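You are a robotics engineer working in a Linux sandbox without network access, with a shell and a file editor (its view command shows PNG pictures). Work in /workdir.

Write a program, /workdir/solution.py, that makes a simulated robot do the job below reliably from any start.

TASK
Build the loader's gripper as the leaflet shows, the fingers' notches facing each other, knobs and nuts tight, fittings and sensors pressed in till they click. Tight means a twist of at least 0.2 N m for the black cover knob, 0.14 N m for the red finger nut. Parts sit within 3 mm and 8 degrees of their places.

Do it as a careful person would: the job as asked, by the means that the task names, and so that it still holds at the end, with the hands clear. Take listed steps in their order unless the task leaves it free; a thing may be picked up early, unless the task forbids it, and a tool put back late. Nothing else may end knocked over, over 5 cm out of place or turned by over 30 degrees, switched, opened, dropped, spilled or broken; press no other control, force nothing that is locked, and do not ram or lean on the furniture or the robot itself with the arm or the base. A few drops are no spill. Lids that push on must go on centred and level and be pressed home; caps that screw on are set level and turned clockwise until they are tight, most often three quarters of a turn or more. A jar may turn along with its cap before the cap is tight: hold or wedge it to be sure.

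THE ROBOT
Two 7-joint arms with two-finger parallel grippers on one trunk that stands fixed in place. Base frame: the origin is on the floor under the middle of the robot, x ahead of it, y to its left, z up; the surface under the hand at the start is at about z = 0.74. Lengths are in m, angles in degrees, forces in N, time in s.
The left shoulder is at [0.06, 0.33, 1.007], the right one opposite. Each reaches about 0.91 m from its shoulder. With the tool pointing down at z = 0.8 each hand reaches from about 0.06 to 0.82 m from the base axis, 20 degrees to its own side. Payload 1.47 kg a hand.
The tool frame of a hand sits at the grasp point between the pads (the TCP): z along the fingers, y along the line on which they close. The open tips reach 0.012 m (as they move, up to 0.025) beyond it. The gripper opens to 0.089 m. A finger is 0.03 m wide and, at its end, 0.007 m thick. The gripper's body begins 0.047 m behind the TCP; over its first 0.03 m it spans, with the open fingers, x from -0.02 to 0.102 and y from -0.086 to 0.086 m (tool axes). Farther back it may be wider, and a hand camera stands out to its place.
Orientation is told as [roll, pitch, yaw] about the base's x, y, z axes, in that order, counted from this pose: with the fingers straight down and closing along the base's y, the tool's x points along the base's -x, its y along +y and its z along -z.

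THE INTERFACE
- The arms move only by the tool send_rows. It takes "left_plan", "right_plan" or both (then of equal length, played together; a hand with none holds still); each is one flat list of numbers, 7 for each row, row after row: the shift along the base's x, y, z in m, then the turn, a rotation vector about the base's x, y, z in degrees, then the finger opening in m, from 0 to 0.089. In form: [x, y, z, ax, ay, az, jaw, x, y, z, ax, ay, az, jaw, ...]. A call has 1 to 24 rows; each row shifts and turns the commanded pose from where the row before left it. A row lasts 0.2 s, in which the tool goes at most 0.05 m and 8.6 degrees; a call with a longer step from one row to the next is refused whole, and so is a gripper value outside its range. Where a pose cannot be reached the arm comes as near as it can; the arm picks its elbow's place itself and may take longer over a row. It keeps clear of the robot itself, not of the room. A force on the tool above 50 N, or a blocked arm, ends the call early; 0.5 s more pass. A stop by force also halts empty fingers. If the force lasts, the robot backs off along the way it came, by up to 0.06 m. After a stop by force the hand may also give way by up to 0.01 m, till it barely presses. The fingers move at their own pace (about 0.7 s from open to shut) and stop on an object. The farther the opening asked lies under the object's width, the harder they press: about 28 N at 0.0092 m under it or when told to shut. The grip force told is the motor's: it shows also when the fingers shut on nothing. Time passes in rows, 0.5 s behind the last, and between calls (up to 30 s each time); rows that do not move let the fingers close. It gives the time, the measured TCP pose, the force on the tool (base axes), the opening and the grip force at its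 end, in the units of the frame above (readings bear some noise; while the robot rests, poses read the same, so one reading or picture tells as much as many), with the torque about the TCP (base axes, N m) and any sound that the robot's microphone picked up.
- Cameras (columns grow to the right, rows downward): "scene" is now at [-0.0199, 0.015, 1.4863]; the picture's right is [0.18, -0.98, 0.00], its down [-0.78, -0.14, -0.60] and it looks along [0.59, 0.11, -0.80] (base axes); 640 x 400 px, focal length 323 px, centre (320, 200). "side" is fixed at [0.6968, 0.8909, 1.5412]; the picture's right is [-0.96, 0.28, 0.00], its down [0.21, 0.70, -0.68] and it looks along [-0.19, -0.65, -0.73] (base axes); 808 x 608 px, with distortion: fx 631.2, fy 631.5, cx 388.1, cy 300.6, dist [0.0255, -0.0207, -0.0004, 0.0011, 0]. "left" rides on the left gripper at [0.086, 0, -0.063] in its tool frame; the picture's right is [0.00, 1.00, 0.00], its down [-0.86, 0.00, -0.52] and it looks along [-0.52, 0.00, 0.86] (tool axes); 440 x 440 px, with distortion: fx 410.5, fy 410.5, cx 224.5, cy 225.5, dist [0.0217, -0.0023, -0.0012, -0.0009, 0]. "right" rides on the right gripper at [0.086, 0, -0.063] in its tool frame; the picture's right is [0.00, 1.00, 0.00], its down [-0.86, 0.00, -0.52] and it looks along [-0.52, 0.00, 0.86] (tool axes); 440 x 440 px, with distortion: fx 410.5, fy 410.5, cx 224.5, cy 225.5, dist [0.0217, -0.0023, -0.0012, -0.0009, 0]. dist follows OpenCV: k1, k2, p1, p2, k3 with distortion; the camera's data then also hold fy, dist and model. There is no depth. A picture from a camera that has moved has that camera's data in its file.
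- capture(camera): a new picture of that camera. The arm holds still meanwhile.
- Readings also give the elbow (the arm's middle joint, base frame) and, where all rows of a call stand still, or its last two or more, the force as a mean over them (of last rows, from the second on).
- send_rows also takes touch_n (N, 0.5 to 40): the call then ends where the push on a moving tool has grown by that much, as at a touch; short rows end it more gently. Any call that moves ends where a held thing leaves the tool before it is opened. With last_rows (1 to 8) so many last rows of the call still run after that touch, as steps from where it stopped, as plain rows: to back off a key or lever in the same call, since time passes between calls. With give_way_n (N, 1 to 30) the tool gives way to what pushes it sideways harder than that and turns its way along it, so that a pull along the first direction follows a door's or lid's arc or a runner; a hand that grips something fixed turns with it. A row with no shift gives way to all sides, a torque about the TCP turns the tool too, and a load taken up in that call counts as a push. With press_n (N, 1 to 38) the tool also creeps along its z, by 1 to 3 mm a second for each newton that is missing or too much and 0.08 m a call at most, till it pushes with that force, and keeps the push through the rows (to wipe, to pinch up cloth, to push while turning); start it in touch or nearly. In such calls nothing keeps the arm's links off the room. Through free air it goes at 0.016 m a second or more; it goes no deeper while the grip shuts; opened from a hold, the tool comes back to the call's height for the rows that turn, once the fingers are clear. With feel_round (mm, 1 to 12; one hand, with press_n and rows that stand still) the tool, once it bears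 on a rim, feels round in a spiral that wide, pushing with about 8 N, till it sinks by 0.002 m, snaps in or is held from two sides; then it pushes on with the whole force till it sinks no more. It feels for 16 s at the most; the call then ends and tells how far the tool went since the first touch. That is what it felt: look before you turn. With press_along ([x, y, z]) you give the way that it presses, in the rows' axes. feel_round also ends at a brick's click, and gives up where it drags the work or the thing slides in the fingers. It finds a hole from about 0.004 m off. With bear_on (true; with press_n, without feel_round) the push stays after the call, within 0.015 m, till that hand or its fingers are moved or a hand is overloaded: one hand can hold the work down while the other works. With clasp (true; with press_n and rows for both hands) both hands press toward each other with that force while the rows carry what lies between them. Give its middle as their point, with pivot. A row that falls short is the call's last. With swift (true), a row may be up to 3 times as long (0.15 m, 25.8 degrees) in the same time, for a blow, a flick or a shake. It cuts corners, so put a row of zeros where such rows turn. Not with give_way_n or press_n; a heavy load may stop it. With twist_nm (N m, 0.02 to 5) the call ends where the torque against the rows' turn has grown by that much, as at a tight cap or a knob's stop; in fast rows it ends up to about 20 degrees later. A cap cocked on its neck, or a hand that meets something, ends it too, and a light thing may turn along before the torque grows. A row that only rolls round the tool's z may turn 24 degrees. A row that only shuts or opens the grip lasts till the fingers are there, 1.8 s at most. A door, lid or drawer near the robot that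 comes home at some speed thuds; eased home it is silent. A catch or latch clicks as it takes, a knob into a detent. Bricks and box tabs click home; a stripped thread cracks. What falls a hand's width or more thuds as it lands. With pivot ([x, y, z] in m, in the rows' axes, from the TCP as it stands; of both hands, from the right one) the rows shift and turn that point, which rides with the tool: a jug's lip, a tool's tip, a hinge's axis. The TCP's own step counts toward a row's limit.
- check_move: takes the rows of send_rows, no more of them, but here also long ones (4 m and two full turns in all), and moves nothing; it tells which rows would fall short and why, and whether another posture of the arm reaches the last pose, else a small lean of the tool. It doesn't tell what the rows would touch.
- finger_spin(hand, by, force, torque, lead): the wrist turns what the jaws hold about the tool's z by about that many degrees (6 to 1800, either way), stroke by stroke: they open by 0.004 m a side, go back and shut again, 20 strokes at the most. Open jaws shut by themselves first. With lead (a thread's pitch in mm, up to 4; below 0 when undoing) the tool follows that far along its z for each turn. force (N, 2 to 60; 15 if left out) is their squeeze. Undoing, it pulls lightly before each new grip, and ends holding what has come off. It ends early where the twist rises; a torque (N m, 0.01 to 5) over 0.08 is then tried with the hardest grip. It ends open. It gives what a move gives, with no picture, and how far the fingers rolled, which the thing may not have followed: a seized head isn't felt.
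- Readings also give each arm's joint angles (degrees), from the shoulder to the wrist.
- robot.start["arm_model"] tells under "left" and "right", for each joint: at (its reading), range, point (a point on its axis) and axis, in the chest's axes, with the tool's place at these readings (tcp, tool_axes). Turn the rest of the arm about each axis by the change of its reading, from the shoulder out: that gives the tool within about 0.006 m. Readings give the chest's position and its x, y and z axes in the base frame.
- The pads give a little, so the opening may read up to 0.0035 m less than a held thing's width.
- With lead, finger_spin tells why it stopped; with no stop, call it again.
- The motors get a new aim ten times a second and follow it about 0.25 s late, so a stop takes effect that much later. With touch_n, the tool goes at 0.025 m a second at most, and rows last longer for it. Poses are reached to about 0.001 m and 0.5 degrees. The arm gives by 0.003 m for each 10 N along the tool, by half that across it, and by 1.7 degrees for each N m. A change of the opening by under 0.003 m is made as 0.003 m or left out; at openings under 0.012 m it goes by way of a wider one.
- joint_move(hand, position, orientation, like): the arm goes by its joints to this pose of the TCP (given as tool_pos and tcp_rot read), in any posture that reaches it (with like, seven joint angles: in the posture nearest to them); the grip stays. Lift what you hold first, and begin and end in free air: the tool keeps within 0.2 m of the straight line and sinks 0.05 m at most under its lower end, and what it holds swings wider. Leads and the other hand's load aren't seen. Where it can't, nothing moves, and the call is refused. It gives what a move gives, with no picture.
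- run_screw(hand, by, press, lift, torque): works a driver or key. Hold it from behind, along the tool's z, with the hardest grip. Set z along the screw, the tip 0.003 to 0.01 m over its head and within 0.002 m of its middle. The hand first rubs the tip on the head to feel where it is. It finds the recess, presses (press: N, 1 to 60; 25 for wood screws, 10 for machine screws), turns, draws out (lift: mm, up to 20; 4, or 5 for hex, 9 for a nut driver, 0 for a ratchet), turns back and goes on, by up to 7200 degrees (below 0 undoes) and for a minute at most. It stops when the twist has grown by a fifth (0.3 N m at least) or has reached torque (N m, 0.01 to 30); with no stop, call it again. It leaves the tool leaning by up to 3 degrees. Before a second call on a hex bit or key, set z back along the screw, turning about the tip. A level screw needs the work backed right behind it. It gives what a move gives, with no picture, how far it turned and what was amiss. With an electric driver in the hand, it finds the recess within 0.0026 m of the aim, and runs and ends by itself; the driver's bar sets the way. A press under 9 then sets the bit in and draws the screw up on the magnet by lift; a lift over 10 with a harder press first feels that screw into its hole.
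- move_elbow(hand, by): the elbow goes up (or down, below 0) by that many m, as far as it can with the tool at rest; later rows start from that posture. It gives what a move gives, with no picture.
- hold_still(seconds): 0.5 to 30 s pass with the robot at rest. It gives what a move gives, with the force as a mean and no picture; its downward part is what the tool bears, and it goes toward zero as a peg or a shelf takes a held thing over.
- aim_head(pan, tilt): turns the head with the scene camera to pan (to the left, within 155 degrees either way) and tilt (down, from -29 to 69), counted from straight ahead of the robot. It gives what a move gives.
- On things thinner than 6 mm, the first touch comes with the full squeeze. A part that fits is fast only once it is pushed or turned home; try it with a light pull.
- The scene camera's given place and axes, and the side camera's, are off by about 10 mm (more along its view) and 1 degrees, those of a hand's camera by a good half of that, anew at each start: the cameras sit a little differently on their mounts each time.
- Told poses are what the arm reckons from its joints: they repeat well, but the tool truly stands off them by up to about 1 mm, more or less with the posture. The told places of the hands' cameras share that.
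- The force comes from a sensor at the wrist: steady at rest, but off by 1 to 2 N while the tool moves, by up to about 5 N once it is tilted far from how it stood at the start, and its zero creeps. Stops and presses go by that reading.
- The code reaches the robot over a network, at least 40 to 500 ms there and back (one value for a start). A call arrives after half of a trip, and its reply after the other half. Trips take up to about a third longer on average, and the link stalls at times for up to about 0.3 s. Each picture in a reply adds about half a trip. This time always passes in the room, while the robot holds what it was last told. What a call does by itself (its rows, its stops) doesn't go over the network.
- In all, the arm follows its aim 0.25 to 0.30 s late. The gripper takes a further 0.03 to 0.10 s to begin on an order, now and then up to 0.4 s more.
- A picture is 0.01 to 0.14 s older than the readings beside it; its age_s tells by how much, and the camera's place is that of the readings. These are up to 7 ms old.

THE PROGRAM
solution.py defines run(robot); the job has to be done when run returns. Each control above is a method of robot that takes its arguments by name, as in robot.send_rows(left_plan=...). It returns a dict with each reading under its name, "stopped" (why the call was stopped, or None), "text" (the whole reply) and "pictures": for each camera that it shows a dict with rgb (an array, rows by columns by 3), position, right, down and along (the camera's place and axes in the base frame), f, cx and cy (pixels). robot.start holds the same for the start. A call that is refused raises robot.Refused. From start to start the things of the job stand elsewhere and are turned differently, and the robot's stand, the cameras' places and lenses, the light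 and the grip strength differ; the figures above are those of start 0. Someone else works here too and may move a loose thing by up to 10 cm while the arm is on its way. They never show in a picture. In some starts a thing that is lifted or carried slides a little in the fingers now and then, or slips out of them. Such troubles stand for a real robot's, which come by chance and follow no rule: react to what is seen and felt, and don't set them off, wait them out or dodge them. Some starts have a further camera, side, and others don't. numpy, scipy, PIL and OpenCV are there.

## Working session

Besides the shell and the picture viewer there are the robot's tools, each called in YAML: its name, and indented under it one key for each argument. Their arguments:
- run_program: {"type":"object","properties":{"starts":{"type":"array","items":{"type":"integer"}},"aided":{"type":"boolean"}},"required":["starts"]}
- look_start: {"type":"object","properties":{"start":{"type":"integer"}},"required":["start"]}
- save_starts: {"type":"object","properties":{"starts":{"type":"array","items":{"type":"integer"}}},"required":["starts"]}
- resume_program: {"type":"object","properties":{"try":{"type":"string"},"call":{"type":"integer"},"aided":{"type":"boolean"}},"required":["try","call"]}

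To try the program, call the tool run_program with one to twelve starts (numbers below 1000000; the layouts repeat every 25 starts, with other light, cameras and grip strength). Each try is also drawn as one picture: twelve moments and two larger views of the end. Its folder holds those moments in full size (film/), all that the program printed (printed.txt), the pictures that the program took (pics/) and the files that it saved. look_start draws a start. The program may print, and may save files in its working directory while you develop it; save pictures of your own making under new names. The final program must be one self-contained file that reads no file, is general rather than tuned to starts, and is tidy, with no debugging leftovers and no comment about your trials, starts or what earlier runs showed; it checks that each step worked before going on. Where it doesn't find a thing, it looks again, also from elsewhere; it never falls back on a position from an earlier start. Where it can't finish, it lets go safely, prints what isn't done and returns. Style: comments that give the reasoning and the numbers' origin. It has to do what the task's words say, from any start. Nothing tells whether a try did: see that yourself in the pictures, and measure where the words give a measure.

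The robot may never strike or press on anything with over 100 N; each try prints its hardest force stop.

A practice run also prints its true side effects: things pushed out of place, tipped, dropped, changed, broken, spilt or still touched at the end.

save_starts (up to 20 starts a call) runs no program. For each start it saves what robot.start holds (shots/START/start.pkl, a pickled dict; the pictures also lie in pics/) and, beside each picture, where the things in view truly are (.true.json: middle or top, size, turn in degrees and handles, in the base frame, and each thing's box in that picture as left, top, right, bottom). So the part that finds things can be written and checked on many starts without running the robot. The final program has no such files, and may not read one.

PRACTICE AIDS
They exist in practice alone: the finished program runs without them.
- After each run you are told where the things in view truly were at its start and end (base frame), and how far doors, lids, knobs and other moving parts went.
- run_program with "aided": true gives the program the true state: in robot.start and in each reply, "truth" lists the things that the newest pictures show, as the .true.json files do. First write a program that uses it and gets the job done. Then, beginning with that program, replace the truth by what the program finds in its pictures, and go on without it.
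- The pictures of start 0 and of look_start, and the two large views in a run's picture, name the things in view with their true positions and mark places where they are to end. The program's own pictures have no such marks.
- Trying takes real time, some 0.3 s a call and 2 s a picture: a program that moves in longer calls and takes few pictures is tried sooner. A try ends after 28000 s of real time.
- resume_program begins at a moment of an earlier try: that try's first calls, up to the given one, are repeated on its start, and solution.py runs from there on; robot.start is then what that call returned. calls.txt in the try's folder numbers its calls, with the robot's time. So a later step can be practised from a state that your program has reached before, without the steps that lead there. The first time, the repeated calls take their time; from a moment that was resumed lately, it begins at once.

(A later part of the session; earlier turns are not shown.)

View /workdir/v/a.png

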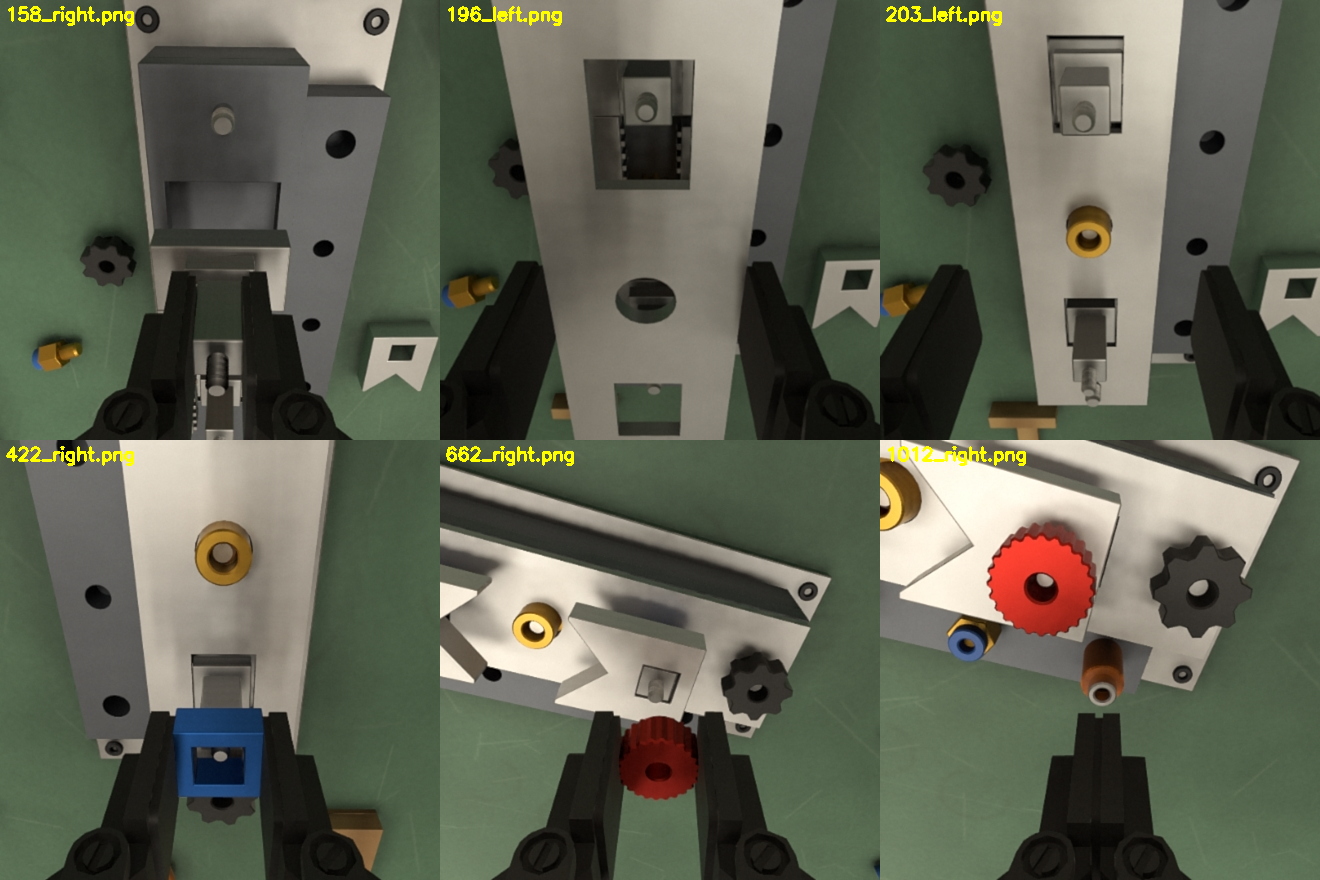

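run_program:
  starts: [145,146,147,148,149,150,151,152,153,154,155,156]

```text
start 145: the program ran to its end; ended at 1552 s after 951 calls; force stops 0; side effects: none; picture: runs/033_start145/film.png
truly, at the start (base frame, m): brass pinion middle [0.413, 0.141, 0.754], turned -145.0 degrees; slotted cover middle [0.705, 0.428, 0.757], turned -98.0 degrees; rack slide middle [0.532, 0.362, 0.767], turned -177.0 degrees; blue riser block middle [0.725, 0.113, 0.746], turned -119.0 degrees; notched finger middle [0.623, -0.097, 0.747], turned 54.0 degrees; rack slide middle [0.396, 0.524, 0.767], turned -167.0 degrees; blue riser block middle [0.548, -0.05, 0.746], turned 107.0 degrees; notched finger middle [0.572, -0.192, 0.747], turned 93.0 degrees; black cover knob middle [0.487, 0.071, 0.748], turned -69.0 degrees; red finger nut middle [0.67, -0.268, 0.748], turned -115.0 degrees; brass air fitting middle [0.539, 0.257, 0.748], turned 1.0 degrees; orange jaw sensor middle [0.51, 0.188, 0.748], turned 60.0 degrees; black cover knob middle [0.384, 0.207, 0.748], turned 110.0 degrees; red finger nut middle [0.748, 0.027, 0.748], turned 14.0 degrees; brass air fitting middle [0.758, -0.165, 0.748], turned 36.0 degrees; orange jaw sensor middle [0.779, -0.317, 0.748], turned -39.0 degrees
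truly, at the end (base frame, m): brass pinion middle [0.619, 0.15, 0.79], turned -124.0 degrees; slotted cover middle [0.62, 0.15, 0.791], turned 90.0 degrees; rack slide middle [0.62, 0.134, 0.803], turned -91.0 degrees; blue riser block middle [0.62, 0.202, 0.801], turned 90.0 degrees; notched finger middle [0.62, 0.19, 0.814], turned 91.0 degrees; rack slide middle [0.62, 0.165, 0.803], turned 89.0 degrees; blue riser block middle [0.62, 0.098, 0.801], turned 179.0 degrees; notched finger middle [0.62, 0.109, 0.814], turned -91.0 degrees; black cover knob middle [0.62, 0.052, 0.802], turned -84.0 degrees; red finger nut middle [0.62, 0.097, 0.83], turned -48.0 degrees; brass air fitting middle [0.57, 0.124, 0.774], turned -150.0 degrees; orange jaw sensor middle [0.57, 0.23, 0.78], turned -166.0 degrees; black cover knob middle [0.62, 0.248, 0.802], turned 99.0 degrees; red finger nut middle [0.62, 0.202, 0.83], turned 124.0 degrees; brass air fitting middle [0.57, 0.176, 0.774], turned 90.0 degrees; orange jaw sensor middle [0.57, 0.07, 0.78], turned 170.0 degrees
Trouble: the fitting slipped out of the fingers
The gripper is built.

start 146: the program ran to its end; ended at 1716 s after 918 calls; force stops 0; side effects: none; picture: runs/033_start146/film.png
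truly, at the start (base frame, m): brass pinion middle [0.708, 0.172, 0.754], turned 147.0 degrees; slotted cover middle [0.711, 0.368, 0.757], turned -82.0 degrees; rack slide middle [0.467, 0.172, 0.767], turned 125.0 degrees; blue riser block middle [0.753, 0.09, 0.746], turned 97.0 degrees; notched finger middle [0.54, -0.213, 0.747], turned 21.0 degrees; rack slide middle [0.475, 0.438, 0.767], turned 147.0 degrees; blue riser block middle [0.783, -0.22, 0.746], turned -55.0 degrees; notched finger middle [0.42, 0.016, 0.747], turned 32.0 degrees; black cover knob middle [0.509, 0.007, 0.748], turned -124.0 degrees; red finger nut middle [0.731, -0.327, 0.748], turned -138.0 degrees; brass air fitting middle [0.623, -0.255, 0.748], turned 67.0 degrees; orange jaw sensor middle [0.612, -0.092, 0.748], turned 88.0 degrees; black cover knob middle [0.47, 0.328, 0.748], turned 152.0 degrees; red finger nut middle [0.755, -0.15, 0.748], turned 66.0 degrees; brass air fitting middle [0.554, -0.099, 0.748], turned -30.0 degrees; orange jaw sensor middle [0.719, 0.129, 0.749], turned 38.0 degrees
truly, at the end (base frame, m): brass pinion middle [0.619, 0.1, 0.79], turned -167.0 degrees; slotted cover middle [0.62, 0.1, 0.791], turned -90.0 degrees; rack slide middle [0.62, 0.085, 0.803], turned -91.0 degrees; blue riser block middle [0.621, 0.152, 0.801], turned 90.0 degrees; notched finger middle [0.619, 0.06, 0.814], turned -89.0 degrees; rack slide middle [0.62, 0.115, 0.803], turned 90.0 degrees; blue riser block middle [0.62, 0.048, 0.801], turned 0.0 degrees; notched finger middle [0.621, 0.14, 0.814], turned 90.0 degrees; black cover knob middle [0.62, 0.002, 0.802], turned -131.0 degrees; red finger nut middle [0.62, 0.048, 0.83], turned -54.0 degrees; brass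 air fitting middle [0.57, 0.074, 0.774], turned 90.0 degrees; orange jaw sensor middle [0.57, 0.18, 0.78], turned -164.0 degrees; black cover knob middle [0.62, 0.198, 0.802], turned 84.0 degrees; red finger nut middle [0.62, 0.152, 0.83], turned 144.0 degrees; brass air fitting middle [0.57, 0.126, 0.774], turned 90.0 degrees; orange jaw sensor middle [0.57, 0.02, 0.78], turned -135.0 degrees
Trouble: the nut is no longer where it was seen
The gripper is built.

start 147: the program ran to its end; ended at 1746 s after 1070 calls; force stops 0; side effects: none; picture: runs/033_start147/film.png
truly, at the start (base frame, m): brass pinion middle [0.443, 0.075, 0.754], turned -89.0 degrees; slotted cover middle [0.717, 0.291, 0.757], turned -79.0 degrees; rack slide middle [0.439, 0.133, 0.767], turned 7.0 degrees; blue riser block middle [0.528, -0.174, 0.746], turned -95.0 degrees; notched finger middle [0.449, -0.211, 0.747], turned -100.0 degrees; rack slide middle [0.573, 0.302, 0.767], turned -7.0 degrees; blue riser block middle [0.748, 0.093, 0.746], turned 76.0 degrees; notched finger middle [0.868, -0.248, 0.747], turned 66.0 degrees; black cover knob middle [0.426, 0.222, 0.748], turned 67.0 degrees; red finger nut middle [0.579, -0.271, 0.748], turned 129.0 degrees; brass air fitting middle [0.772, -0.209, 0.748], turned 106.0 degrees; orange jaw sensor middle [0.486, 0.013, 0.748], turned -172.0 degrees; black cover knob middle [0.51, -0.049, 0.748], turned 11.0 degrees; red finger nut middle [0.445, -0.082, 0.748], turned 76.0 degrees; brass air fitting middle [0.506, -0.252, 0.748], turned -149.0 degrees; orange jaw sensor middle [0.574, -0.22, 0.748], turned 3.0 degrees
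truly, at the end (base frame, m): brass pinion middle [0.62, 0.0, 0.79], turned -99.0 degrees; slotted cover middle [0.62, 0.0, 0.791], turned -90.0 degrees; rack slide middle [0.62, -0.016, 0.803], turned -91.0 degrees; blue riser block middle [0.62, -0.053, 0.801], turned 0.0 degrees; notched finger middle [0.62, 0.041, 0.814], turned 91.0 degrees; rack slide middle [0.62, 0.015, 0.803], turned 90.0 degrees; blue riser block middle [0.62, 0.052, 0.801], turned 0.0 degrees; notched finger middle [0.62, -0.041, 0.814], turned -90.0 degrees; black cover knob middle [0.62, 0.098, 0.802], turned -8.0 degrees; red finger nut middle [0.62, -0.053, 0.83], turned 159.0 degrees; brass air fitting middle [0.57, -0.026, 0.774], turned 89.0 degrees; orange jaw sensor middle [0.57, -0.08, 0.78], turned 103.0 degrees; black cover knob middle [0.62, -0.098, 0.802], turned 3.0 degrees; red finger nut middle [0.62, 0.052, 0.83], turned 98.0 degrees; brass air fitting middle [0.57, 0.026, 0.774], turned 90.0 degrees; orange jaw sensor middle [0.57, 0.08, 0.78], turned 169.0 degrees
Trouble: the notched finger slipped out of the fingers
Trouble: the notched finger slipped out of the fingers
Trouble: the sensor slipped out of the fingers
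The gripper is built.

start 148: the program ran to its end; ended at 1517 s after 952 calls; force stops 0; side effects: none; picture: runs/033_start148/film.png
truly, at the start (base frame, m): brass pinion middle [0.352, 0.16, 0.754], turned 65.0 degrees; slotted cover middle [0.669, 0.507, 0.757], turned -92.0 degrees; rack slide middle [0.456, 0.431, 0.767], turned -1.0 degrees; blue riser block middle [0.777, -0.269, 0.746], turned 110.0 degrees; notched finger middle [0.441, 0.114, 0.747], turned -49.0 degrees; rack slide middle [0.47, 0.532, 0.767], turned 173.0 degrees; blue riser block middle [0.635, -0.098, 0.746], turned -104.0 degrees; notched finger middle [0.45, -0.229, 0.747], turned 171.0 degrees; black cover knob middle [0.489, 0.307, 0.748], turned -115.0 degrees; red finger nut middle [0.449, 0.037, 0.748], turned 151.0 degrees; brass air fitting middle [0.507, 0.126, 0.748], turned 126.0 degrees; orange jaw sensor middle [0.582, -0.145, 0.748], turned -23.0 degrees; black cover knob middle [0.644, 0.333, 0.748], turned 3.0 degrees; red finger nut middle [0.295, -0.111, 0.748], turned 105.0 degrees; brass air fitting middle [0.588, -0.059, 0.748], turned -6.0 degrees; orange jaw sensor middle [0.86, -0.137, 0.748], turned 34.0 degrees
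truly, at the end (base frame, m): brass pinion middle [0.62, 0.15, 0.79], turned -62.0 degrees; slotted cover middle [0.62, 0.15, 0.791], turned 90.0 degrees; rack slide middle [0.62, 0.135, 0.803], turned -90.0 degrees; blue riser block middle [0.619, 0.098, 0.801], turned 180.0 degrees; notched finger middle [0.62, 0.192, 0.814], turned 89.0 degrees; rack slide middle [0.62, 0.167, 0.803], turned 89.0 degrees; blue riser block middle [0.62, 0.204, 0.801], turned 179.0 degrees; notched finger middle [0.619, 0.11, 0.814], turned -90.0 degrees; black cover knob middle [0.62, 0.248, 0.802], turned 173.0 degrees; red finger nut middle [0.62, 0.204, 0.83], turned 127.0 degrees; brass air fitting middle [0.57, 0.124, 0.774], turned 89.0 degrees; orange jaw sensor middle [0.57, 0.07, 0.78], turned -170.0 degrees; black cover knob middle [0.62, 0.052, 0.802], turned -100.0 degrees; red finger nut middle [0.62, 0.098, 0.83], turned 103.0 degrees; brass air fitting middle [0.57, 0.176, 0.774], turned 90.0 degrees; orange jaw sensor middle [0.57, 0.23, 0.78], turned -176.0 degrees
Trouble: the pinion slipped out of the fingers
Trouble: the rack is no longer where it was seen
The gripper is built.

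start 149: the program ran to its end; ended at 1459 s after 964 calls; force stops 0; side effects: none; picture: runs/033_start149/film.png
truly, at the start (base frame, m): brass pinion middle [0.463, 0.125, 0.754], turned -27.0 degrees; slotted cover middle [0.69, 0.373, 0.757], turned -74.0 degrees; rack slide middle [0.661, 0.17, 0.767], turned -41.0 degrees; blue riser block middle [0.893, -0.332, 0.746], turned -138.0 degrees; notched finger middle [0.567, -0.231, 0.747], turned -160.0 degrees; rack slide middle [0.436, 0.224, 0.767], turned 135.0 degrees; blue riser block middle [0.789, -0.323, 0.746], turned -9.0 degrees; notched finger middle [0.426, 0.018, 0.747], turned 24.0 degrees; black cover knob middle [0.557, 0.32, 0.748], turned -71.0 degrees; red finger nut middle [0.428, -0.048, 0.748], turned 161.0 degrees; brass air fitting middle [0.616, -0.364, 0.748], turned 62.0 degrees; orange jaw sensor middle [0.492, -0.134, 0.748], turned 121.0 degrees; black cover knob middle [0.378, 0.335, 0.748], turned 154.0 degrees; red finger nut middle [0.701, -0.422, 0.748], turned 112.0 degrees; brass air fitting middle [0.527, -0.024, 0.748], turned -44.0 degrees; orange jaw sensor middle [0.564, -0.097, 0.751], turned -66.0 degrees
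truly, at the end (base frame, m): brass pinion middle [0.62, 0.05, 0.79], turned -23.0 degrees; slotted cover middle [0.62, 0.05, 0.791], turned -90.0 degrees; rack slide middle [0.62, 0.035, 0.803], turned -91.0 degrees; blue riser block middle [0.62, -0.002, 0.801], turned 180.0 degrees; notched finger middle [0.619, 0.01, 0.814], turned -90.0 degrees; rack slide middle [0.62, 0.067, 0.803], turned 90.0 degrees; blue riser block middle [0.62, 0.104, 0.801], turned -90.0 degrees; notched finger middle [0.62, 0.092, 0.814], turned 90.0 degrees; black cover knob middle [0.62, -0.048, 0.802], turned -145.0 degrees; red finger nut middle [0.62, 0.104, 0.83], turned -163.0 degrees; brass air fitting middle [0.57, 0.024, 0.774], turned 91.0 degrees; orange jaw sensor middle [0.57, 0.13, 0.78], turned 171.0 degrees; black cover knob middle [0.62, 0.148, 0.802], turned 96.0 degrees; red finger nut middle [0.62, -0.002, 0.83], turned 164.0 degrees; brass air fitting middle [0.57, 0.076, 0.774], turned 89.0 degrees; orange jaw sensor middle [0.57, -0.03, 0.78], turned 158.0 degrees
Trouble: the riser is no longer where it was seen
The gripper is built.

start 150: the program ran to its end; ended at 1699 s after 908 calls; force stops 0; side effects: none; picture: runs/033_start150/film.png
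truly, at the start (base frame, m): brass pinion middle [0.397, 0.164, 0.754], turned -151.0 degrees; slotted cover middle [0.666, 0.477, 0.757], turned -81.0 degrees; rack slide middle [0.421, 0.56, 0.767], turned 14.0 degrees; blue riser block middle [0.708, 0.131, 0.746], turned 164.0 degrees; notched finger middle [0.432, 0.309, 0.747], turned 8.0 degrees; rack slide middle [0.553, 0.594, 0.767], turned -180.0 degrees; blue riser block middle [0.842, -0.211, 0.746], turned -115.0 degrees; notched finger middle [0.551, -0.307, 0.747], turned -112.0 degrees; black cover knob middle [0.413, 0.458, 0.748], turned -86.0 degrees; red finger nut middle [0.365, -0.057, 0.748], turned 44.0 degrees; brass air fitting middle [0.695, 0.313, 0.748], turned 27.0 degrees; orange jaw sensor middle [0.467, 0.174, 0.748], turned 57.0 degrees; black cover knob middle [0.383, 0.226, 0.748], turned -36.0 degrees; red finger nut middle [0.547, -0.16, 0.748], turned 23.0 degrees; brass air fitting middle [0.757, 0.083, 0.748], turned -164.0 degrees; orange jaw sensor middle [0.592, -0.047, 0.748], turned -92.0 degrees
truly, at the end (base frame, m): brass pinion middle [0.62, 0.15, 0.79], turned -135.0 degrees; slotted cover middle [0.62, 0.15, 0.791], turned 90.0 degrees; rack slide middle [0.62, 0.134, 0.803], turned -91.0 degrees; blue riser block middle [0.62, 0.203, 0.801], turned -180.0 degrees; notched finger middle [0.62, 0.191, 0.814], turned 90.0 degrees; rack slide middle [0.62, 0.166, 0.803], turned 90.0 degrees; blue riser block middle [0.62, 0.097, 0.801], turned -91.0 degrees; notched finger middle [0.62, 0.109, 0.814], turned -91.0 degrees; black cover knob middle [0.62, 0.248, 0.802], turned 173.0 degrees; red finger nut middle [0.62, 0.203, 0.83], turned 73.0 degrees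; brass air fitting middle [0.57, 0.176, 0.774], turned 90.0 degrees; orange jaw sensor middle [0.57, 0.23, 0.78], turned -170.0 degrees; black cover knob middle [0.62, 0.052, 0.802], turned -101.0 degrees; red finger nut middle [0.62, 0.097, 0.83], turned 28.0 degrees; brass air fitting middle [0.57, 0.124, 0.774], turned 89.0 degrees; orange jaw sensor middle [0.57, 0.07, 0.78], turned 138.0 degrees
The gripper is built.

start 151: the program ran to its end; ended at 1091 s after 591 calls; force stops 0; side effects: none; picture: runs/033_start151/film.png
truly, at the start (base frame, m): brass pinion middle [0.691, -0.054, 0.754], turned 49.0 degrees; slotted cover middle [0.705, 0.227, 0.757], turned -81.0 degrees; rack slide middle [0.435, 0.022, 0.767], turned 13.0 degrees; blue riser block middle [0.776, -0.085, 0.746], turned 70.0 degrees; notched finger middle [0.767, -0.144, 0.747], turned 21.0 degrees; rack slide middle [0.532, 0.254, 0.767], turned -54.0 degrees; blue riser block middle [0.498, -0.064, 0.746], turned 48.0 degrees; notched finger middle [0.564, -0.327, 0.747], turned -159.0 degrees; black cover knob middle [0.391, 0.14, 0.748], turned -133.0 degrees; red finger nut middle [0.442, -0.119, 0.748], turned 84.0 degrees; brass air fitting middle [0.541, -0.244, 0.748], turned -142.0 degrees; orange jaw sensor middle [0.447, -0.292, 0.748], turned 55.0 degrees; black cover knob middle [0.692, 0.07, 0.748], turned 96.0 degrees; red finger nut middle [0.699, -0.118, 0.748], turned 154.0 degrees; brass air fitting middle [0.638, -0.306, 0.748], turned 31.0 degrees; orange jaw sensor middle [0.494, -0.12, 0.748], turned 162.0 degrees
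truly, at the end (base frame, m): brass pinion middle [0.62, -0.05, 0.79], turned 49.0 degrees; slotted cover middle [0.705, 0.227, 0.757], turned -81.0 degrees; rack slide middle [0.62, -0.066, 0.803], turned -90.0 degrees; blue riser block middle [0.776, -0.085, 0.746], turned 70.0 degrees; notched finger middle [0.767, -0.144, 0.747], turned 21.0 degrees; rack slide middle [0.62, -0.034, 0.803], turned 90.0 degrees; blue riser block middle [0.498, -0.064, 0.746], turned 48.0 degrees; notched finger middle [0.564, -0.327, 0.747], turned -159.0 degrees; black cover knob middle [0.391, 0.14, 0.748], turned -133.0 degrees; red finger nut middle [0.442, -0.119, 0.748], turned 84.0 degrees; brass air fitting middle [0.541, -0.244, 0.748], turned -142.0 degrees; orange jaw sensor middle [0.447, -0.292, 0.748], turned 55.0 degrees; black cover knob middle [0.692, 0.07, 0.748], turned 96.0 degrees; red finger nut middle [0.699, -0.118, 0.748], turned 154.0 degrees; brass air fitting middle [0.638, -0.306, 0.748], turned 31.0 degrees; orange jaw sensor middle [0.494, -0.12, 0.748], turned 162.0 degrees
Trouble: no cover is to be seen lying on the mat
Trouble: no cover is to be seen lying on the mat
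Trouble: no cover is to be seen lying on the mat
Trouble: no cover is to be seen lying on the mat
Trouble: no cover is to be seen lying on the mat
Trouble: no cover is to be seen lying on the mat
Trouble: no cover is to be seen lying on the mat
Trouble: no cover is to be seen lying on the mat
Not done: cover, left knob, right knob, left riser, right riser, left notched finger, right notched finger, left nut, right nut, left fitting, right fitting, left sensor, right sensor.

start 152: the program ran to its end; ended at 1507 s after 938 calls; force stops 0; side effects: none; picture: runs/033_start152/film.png
truly, at the start (base frame, m): brass pinion middle [0.744, -0.091, 0.754], turned -17.0 degrees; slotted cover middle [0.681, 0.398, 0.757], turned -95.0 degrees; rack slide middle [0.556, 0.344, 0.767], turned -32.0 degrees; blue riser block middle [0.492, 0.019, 0.746], turned -76.0 degrees; notched finger middle [0.596, -0.309, 0.747], turned -138.0 degrees; rack slide middle [0.731, 0.145, 0.767], turned -85.0 degrees; blue riser block middle [0.448, -0.159, 0.746], turned 146.0 degrees; notched finger middle [0.4, 0.052, 0.747], turned -116.0 degrees; black cover knob middle [0.454, 0.432, 0.748], turned 1.0 degrees; red finger nut middle [0.764, -0.148, 0.748], turned -65.0 degrees; brass air fitting middle [0.4, -0.263, 0.748], turned -71.0 degrees; orange jaw sensor middle [0.513, -0.159, 0.748], turned -171.0 degrees; black cover knob middle [0.463, 0.486, 0.748], turned -122.0 degrees; red finger nut middle [0.685, -0.041, 0.748], turned 180.0 degrees; brass air fitting middle [0.828, -0.365, 0.748], turned -2.0 degrees; orange jaw sensor middle [0.503, -0.276, 0.748], turned 112.0 degrees
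truly, at the end (base frame, m): brass pinion middle [0.62, 0.05, 0.79], turned 0.0 degrees; slotted cover middle [0.621, 0.05, 0.791], turned 90.0 degrees; rack slide middle [0.62, 0.066, 0.803], turned 90.0 degrees; blue riser block middle [0.62, 0.103, 0.801], turned -90.0 degrees; notched finger middle [0.62, 0.009, 0.814], turned -90.0 degrees; rack slide middle [0.62, 0.034, 0.803], turned -90.0 degrees; blue riser block middle [0.62, -0.003, 0.801], turned 90.0 degrees; notched finger middle [0.62, 0.091, 0.814], turned 89.0 degrees; black cover knob middle [0.62, -0.048, 0.802], turned -100.0 degrees; red finger nut middle [0.62, -0.003, 0.83], turned -77.0 degrees; brass air fitting middle [0.57, 0.076, 0.774], turned 90.0 degrees; orange jaw sensor middle [0.57, 0.13, 0.78], turned 167.0 degrees; black cover knob middle [0.62, 0.148, 0.802], turned 123.0 degrees; red finger nut middle [0.62, 0.103, 0.83], turned 75.0 degrees; brass air fitting middle [0.57, 0.024, 0.774], turned 76.0 degrees; orange jaw sensor middle [0.57, -0.03, 0.78], turned 169.0 degrees
Trouble: the left arm fell short
The gripper is built.

start 153: the program ran to its end; ended at 1572 s after 941 calls; force stops 0; side effects: none; picture: runs/033_start153/film.png
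truly, at the start (base frame, m): brass pinion middle [0.492, -0.02, 0.754], turned 11.0 degrees; slotted cover middle [0.74, 0.264, 0.757], turned -94.0 degrees; rack slide middle [0.401, -0.031, 0.767], turned -10.0 degrees; blue riser block middle [0.757, 0.029, 0.746], turned -42.0 degrees; notched finger middle [0.528, -0.458, 0.747], turned 134.0 degrees; rack slide middle [0.457, 0.239, 0.767], turned -6.0 degrees; blue riser block middle [0.413, -0.2, 0.746], turned 6.0 degrees; notched finger middle [0.622, -0.44, 0.747], turned 143.0 degrees; black cover knob middle [0.834, 0.248, 0.748], turned -24.0 degrees; red finger nut middle [0.414, -0.328, 0.748], turned -130.0 degrees; brass air fitting middle [0.906, -0.322, 0.748], turned -132.0 degrees; orange jaw sensor middle [0.868, -0.437, 0.748], turned 12.0 degrees; black cover knob middle [0.544, 0.17, 0.748], turned 17.0 degrees; red finger nut middle [0.424, -0.135, 0.748], turned 16.0 degrees; brass air fitting middle [0.664, -0.248, 0.748], turned -125.0 degrees; orange jaw sensor middle [0.572, -0.309, 0.748], turned -95.0 degrees
truly, at the end (base frame, m): brass pinion middle [0.67, -0.05, 0.79], turned 12.0 degrees; slotted cover middle [0.67, -0.049, 0.791], turned -90.0 degrees; rack slide middle [0.67, -0.065, 0.803], turned -90.0 degrees; blue riser block middle [0.67, 0.003, 0.801], turned -90.0 degrees; notched finger middle [0.67, -0.09, 0.814], turned -91.0 degrees; rack slide middle [0.67, -0.034, 0.803], turned 89.0 degrees; blue riser block middle [0.67, -0.102, 0.801], turned 89.0 degrees; notched finger middle [0.67, -0.009, 0.814], turned 90.0 degrees; black cover knob middle [0.67, -0.148, 0.802], turned -83.0 degrees; red finger nut middle [0.67, -0.102, 0.83], turned -108.0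 degrees; brass air fitting middle [0.62, -0.076, 0.774], turned 90.0 degrees; orange jaw sensor middle [0.62, 0.03, 0.78], turned 170.0 degrees; black cover knob middle [0.67, 0.048, 0.802], turned -54.0 degrees; red finger nut middle [0.67, 0.003, 0.83], turned 35.0 degrees; brass air fitting middle [0.62, -0.024, 0.774], turned 90.0 degrees; orange jaw sensor middle [0.62, -0.13, 0.78], turned 174.0 degrees
The gripper is built.

start 154: the program ran to its end; ended at 1855 s after 1077 calls; force stops 0; side effects: none; picture: runs/033_start154/film.png
truly, at the start (base frame, m): brass pinion middle [0.828, -0.075, 0.754], turned 10.0 degrees; slotted cover middle [0.769, 0.291, 0.757], turned -70.0 degrees; rack slide middle [0.475, 0.125, 0.767], turned -5.0 degrees; blue riser block middle [0.695, -0.374, 0.746], turned -53.0 degrees; notched finger middle [0.582, 0.182, 0.747], turned -19.0 degrees; rack slide middle [0.626, 0.336, 0.767], turned -32.0 degrees; blue riser block middle [0.609, -0.338, 0.746], turned 23.0 degrees; notched finger middle [0.501, -0.005, 0.747], turned -25.0 degrees; black cover knob middle [0.459, 0.214, 0.748], turned -54.0 degrees; red finger nut middle [0.627, -0.257, 0.748], turned 91.0 degrees; brass air fitting middle [0.85, -0.289, 0.748], turned -56.0 degrees; orange jaw sensor middle [0.902, -0.367, 0.748], turned 47.0 degrees; black cover knob middle [0.539, 0.306, 0.748], turned -81.0 degrees; red finger nut middle [0.826, -0.457, 0.748], turned 77.0 degrees; brass air fitting middle [0.608, -0.192, 0.748], turned 117.0 degrees; orange jaw sensor middle [0.691, -0.17, 0.748], turned -146.0 degrees
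truly, at the end (base frame, m): brass pinion middle [0.67, 0.0, 0.79], turned 28.0 degrees; slotted cover middle [0.67, 0.0, 0.791], turned -90.0 degrees; rack slide middle [0.67, -0.015, 0.803], turned -90.0 degrees; blue riser block middle [0.669, -0.052, 0.801], turned 0.0 degrees; notched finger middle [0.671, 0.041, 0.814], turned 90.0 degrees; rack slide middle [0.67, 0.016, 0.803], turned 89.0 degrees; blue riser block middle [0.671, 0.053, 0.801], turned 89.0 degrees; notched finger middle [0.67, -0.041, 0.814], turned -90.0 degrees; black cover knob middle [0.67, -0.098, 0.802], turned -86.0 degrees; red finger nut middle [0.67, 0.053, 0.83], turned 111.0 degrees; brass air fitting middle [0.62, -0.026, 0.774], turned 150.0 degrees; orange jaw sensor middle [0.62, -0.08, 0.78], turned -108.0 degrees; black cover knob middle [0.67, 0.098, 0.802], turned -141.0 degrees; red finger nut middle [0.67, -0.052, 0.83], turned 138.0 degrees; brass air fitting middle [0.62, 0.026, 0.774], turned 90.0 degrees; orange jaw sensor middle [0.62, 0.08, 0.78], turned 158.0 degrees
Trouble: the fitting slipped out of the fingers
Trouble: the fitting slipped out of the fingers
The gripper is built.

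start 155: the program ran to its end; ended at 1385 s after 903 calls; force stops 0; side effects: none; picture: runs/033_start155/film.png
truly, at the start (base frame, m): brass pinion middle [0.517, -0.069, 0.754], turned -94.0 degrees; slotted cover middle [0.717, 0.233, 0.757], turned -88.0 degrees; rack slide middle [0.391, -0.025, 0.767], turned 19.0 degrees; blue riser block middle [0.49, -0.115, 0.746], turned 122.0 degrees; notched finger middle [0.411, -0.146, 0.747], turned -65.0 degrees; rack slide middle [0.847, 0.218, 0.767], turned -95.0 degrees; blue riser block middle [0.624, -0.239, 0.746], turned -88.0 degrees; notched finger middle [0.429, -0.253, 0.747], turned 119.0 degrees; black cover knob middle [0.62, 0.31, 0.748], turned 129.0 degrees; red finger nut middle [0.71, -0.154, 0.748], turned -58.0 degrees; brass air fitting middle [0.41, -0.418, 0.748], turned -80.0 degrees; orange jaw sensor middle [0.733, -0.459, 0.748], turned -27.0 degrees; black cover knob middle [0.73, 0.043, 0.748], turned -11.0 degrees; red finger nut middle [0.492, -0.235, 0.748], turned 49.0 degrees; brass air fitting middle [0.741, -0.025, 0.748], turned -66.0 degrees; orange jaw sensor middle [0.583, -0.322, 0.748], turned 28.0 degrees
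truly, at the end (base frame, m): brass pinion middle [0.62, -0.05, 0.79], turned -97.0 degrees; slotted cover middle [0.62, -0.049, 0.791], turned -90.0 degrees; rack slide middle [0.62, -0.034, 0.803], turned 89.0 degrees; blue riser block middle [0.62, 0.004, 0.801], turned 180.0 degrees; notched finger middle [0.62, -0.008, 0.814], turned 90.0 degrees; rack slide middle [0.62, -0.065, 0.803], turned -90.0 degrees; blue riser block middle [0.62, -0.102, 0.801], turned -90.0 degrees; notched finger middle [0.62, -0.09, 0.814], turned -90.0 degrees; black cover knob middle [0.62, 0.048, 0.802], turned 82.0 degrees; red finger nut middle [0.62, 0.003, 0.83], turned -5.0 degrees; brass air fitting middle [0.57, -0.076, 0.774], turned 90.0 degrees; orange jaw sensor middle [0.57, -0.13, 0.78], turned 170.0 degrees; black cover knob middle [0.62, -0.148, 0.802], turned -38.0 degrees; red finger nut middle [0.62, -0.102, 0.83], turned 49.0 degrees; brass air fitting middle [0.57, -0.024, 0.774], turned 31.0 degrees; orange jaw sensor middle [0.57, 0.03, 0.78], turned 168.0 degrees
Trouble: the fitting slipped out of the fingers
The gripper is built.

start 156: the program ran to its end; ended at 1707 s after 926 calls; force stops 0; side effects: none; picture: runs/033_start156/film.png
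truly, at the start (base frame, m): brass pinion middle [0.735, 0.012, 0.754], turned -10.0 degrees; slotted cover middle [0.712, 0.391, 0.757], turned -95.0 degrees; rack slide middle [0.449, 0.171, 0.767], turned 12.0 degrees; blue riser block middle [0.714, 0.155, 0.746], turned -70.0 degrees; notched finger middle [0.555, -0.166, 0.747], turned 154.0 degrees; rack slide middle [0.542, 0.347, 0.767], turned -84.0 degrees; blue riser block middle [0.615, -0.293, 0.746], turned -73.0 degrees; notched finger middle [0.723, -0.378, 0.747], turned -125.0 degrees; black cover knob middle [0.491, 0.505, 0.748], turned 136.0 degrees; red finger nut middle [0.541, -0.262, 0.748], turned 60.0 degrees; brass air fitting middle [0.827, -0.111, 0.748], turned -145.0 degrees; orange jaw sensor middle [0.502, 0.014, 0.748], turned -162.0 degrees; black cover knob middle [0.434, 0.357, 0.748], turned 117.0 degrees; red finger nut middle [0.42, -0.026, 0.748], turned 128.0 degrees; brass air fitting middle [0.398, -0.31, 0.748], turned 6.0 degrees; orange jaw sensor middle [0.562, -0.322, 0.748], turned -82.0 degrees
truly, at the end (base frame, m): brass pinion middle [0.62, 0.05, 0.79], turned -10.0 degrees; slotted cover middle [0.619, 0.05, 0.791], turned 90.0 degrees; rack slide middle [0.62, 0.035, 0.803], turned -90.0 degrees; blue riser block middle [0.621, 0.104, 0.801], turned 180.0 degrees; notched finger middle [0.62, 0.01, 0.814], turned -90.0 degrees; rack slide middle [0.62, 0.067, 0.803], turned 90.0 degrees; blue riser block middle [0.62, -0.002, 0.801], turned 0.0 degrees; notched finger middle [0.621, 0.092, 0.814], turned 90.0 degrees; black cover knob middle [0.62, -0.048, 0.802], turned 41.0 degrees; red finger nut middle [0.62, -0.002, 0.83], turned 99.0 degrees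; brass air fitting middle [0.57, 0.024, 0.774], turned 90.0 degrees; orange jaw sensor middle [0.57, -0.03, 0.78], turned -179.0 degrees; black cover knob middle [0.62, 0.148, 0.802], turned 35.0 degrees; red finger nut middle [0.62, 0.104, 0.83], turned 165.0 degrees; brass air fitting middle [0.57, 0.076, 0.774], turned 90.0 degrees; orange jaw sensor middle [0.57, 0.13, 0.78], turned -169.0 degrees
Trouble: the fingers missed the fitting
The gripper is built.
```

```bash
cd /workdir && cat src/30_view.py | sed -n 1,110p
```

```text
# --------------------------------------------------------------------------
# Pictures, and fitting the edges of a shape to them
# --------------------------------------------------------------------------

FAINT = 7.0  # in tone per pixel: grain gives slopes of about 2, a faint edge 6, a plain one over 20
CAMERA = pose((0.086, 0, -0.063), turn((0, -31.1, 0)) @ turn((0, 0, 90)))  # in the tool frame, to some mm


def told_pose(picture):
    u, _, vt = np.linalg.svd(np.array([picture["right"], picture["down"], picture["along"]], float).T)
    return pose(picture["position"], u @ vt)


class View:
    """A picture of a hand's camera, taken at that pose of the tool and with the fingers at `width`."""

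    def __init__(self, picture, mount, tool, width):
        self.told, self.tool, self.width = told_pose(picture), tool, width
        self.focal = np.array([picture["f"], picture.get("fy", picture["f"])])
        self.centre = np.array([picture["cx"], picture["cy"]])
        self.dist = np.array(picture.get("dist", np.zeros(5)), float)
        self.rgb = np.ascontiguousarray(picture["rgb"])
        # The square root evens out contrast between dark and bright parts.
        self.tone = cv2.GaussianBlur(np.sqrt(self.rgb.astype(np.float32) * 255), (0, 0), 0.6)
        self.remount(mount)

    def remount(self, mount):
        """`mount` corrects the camera's told pose."""
        self.pose = self.told @ mount
        fingers = np.zeros(self.rgb.shape[:2], np.uint8)
        for box in finger_boxes(self.width):
            pixels = self.project(apply(self.tool, box_corners(box)))
            cv2.fillConvexPoly(fingers, cv2.convexHull(np.round(pixels).astype(np.int32)), 1)
        self.blocked = grown(fingers, 2)  # the pixels behind the hand's own fingers

    @property
    def eye(self):
        return self.pose[:3, 3]

    def masks(self):
        return colour_masks(self.rgb)

    def contrast(self):
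        """For each of eight directions, how plainly (up to 1) an edge that faces that way shows."""
        dy, dx = np.gradient(self.tone, axis=(0, 1))
        slopes = np.array([((dx * c + dy * s) ** 2).sum(2) for c, s in polar(1.0, np.arange(8) * 22.5)], np.float32)
        plain = (slopes - np.roll(slopes, 4, 0)) / (slopes + np.roll(slopes, 4, 0) + FAINT ** 2) * ~self.blocked
        return np.array([cv2.GaussianBlur(layer, (0, 0), 1.0) for layer in plain])

    def project(self, points, camera=None):
        local = apply(inverse(self.pose if camera is None else camera), points)
        xy = np.clip(local[..., :2] / np.maximum(local[..., 2:], 0.01), -1.5, 1.5)
        x, y = xy[..., 0], xy[..., 1]
        k1, k2, p1, p2, k3 = self.dist
        r2 = x * x + y * y
        gain = 1 + r2 * (k1 + r2 * (k2 + r2 * k3))
        bent = np.stack([x * gain + 2 * p1 * x * y + p2 * (r2 + 2 * x * x),
                         y * gain + 2 * p2 * x * y + p1 * (r2 + 2 * y * y)], -1)
        return bent * self.focal + self.centre

    def on_level(self, pixels, z):
        """Where the rays through these pixels meet the level z."""
        K = np.array([[self.focal[0], 0, self.centre[0]], [0, self.focal[1], self.centre[1]], [0, 0, 1]])
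        xy = cv2.undistortPoints(np.asarray(pixels, float).reshape(-1, 1, 2), K, self.dist).reshape(-1, 2)
        rays = np.c_[xy, np.ones(len(xy))] @ self.pose[:3, :3].T
        return self.eye + rays * ((z - self.eye[2]) / np.minimum(rays[:, 2:], -0.01))

    def shows(self, pixels, border=3):
        height, width = self.blocked.shape
        u, v = np.moveaxis(np.round(pixels).astype(int), -1, 0)
        inside = (u >= border) & (u < width - border) & (v >= border) & (v < height - border)
        return inside & ~self.blocked[np.clip(v, 0, height - 1), np.clip(u, 0, width - 1)]

    def sample(self, image, pixels):
        pixels = pixels.astype(np.float32)
        return cv2.remap(image, pixels[..., 0], pixels[..., 1], cv2.INTER_LINEAR, borderMode=cv2.BORDER_REPLICATE)


def facing(normals):
    """Which layer of a view's contrast belongs to each edge normal."""
    return np.round(np.degrees(np.arctan2(normals[..., 1], normals[..., 0])) / 22.5).astype(int) % 8


RAY_STEPS = np.r_[np.arange(0.7, 8, 0.8), np.arange(8, 70, 2.5)] * MM


def rays_to(eye, points):
    return points[:, None] + unit(eye - points)[:, None] * RAY_STEPS[:, None]


def visible_edges(view, shape, T, others=()):
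    """Edge points of the shape at pose T that the view shows, with their normals in the picture."""
    eye = apply(inverse(T), view.eye)
    points, tangents = shape.edges(eye)
    pixels = view.project(apply(T, points))
    along = view.project(apply(T, points + tangents * MM)) - pixels
    seen = view.shows(pixels) & (np.linalg.norm(along, axis=1) > 0.25)
    rays = rays_to(eye, points[seen])
    hidden = shape.contains(rays).any(1)
    for other, other_pose in others:
        hidden |= other.contains(apply(inverse(other_pose) @ T, rays)).any(1)
    seen[seen] = ~hidden
    return seen, points[seen], pixels[seen], unit(along[seen][:, ::-1] * (1, -1))


def find_edges(view, pixels, normals, reach):
```

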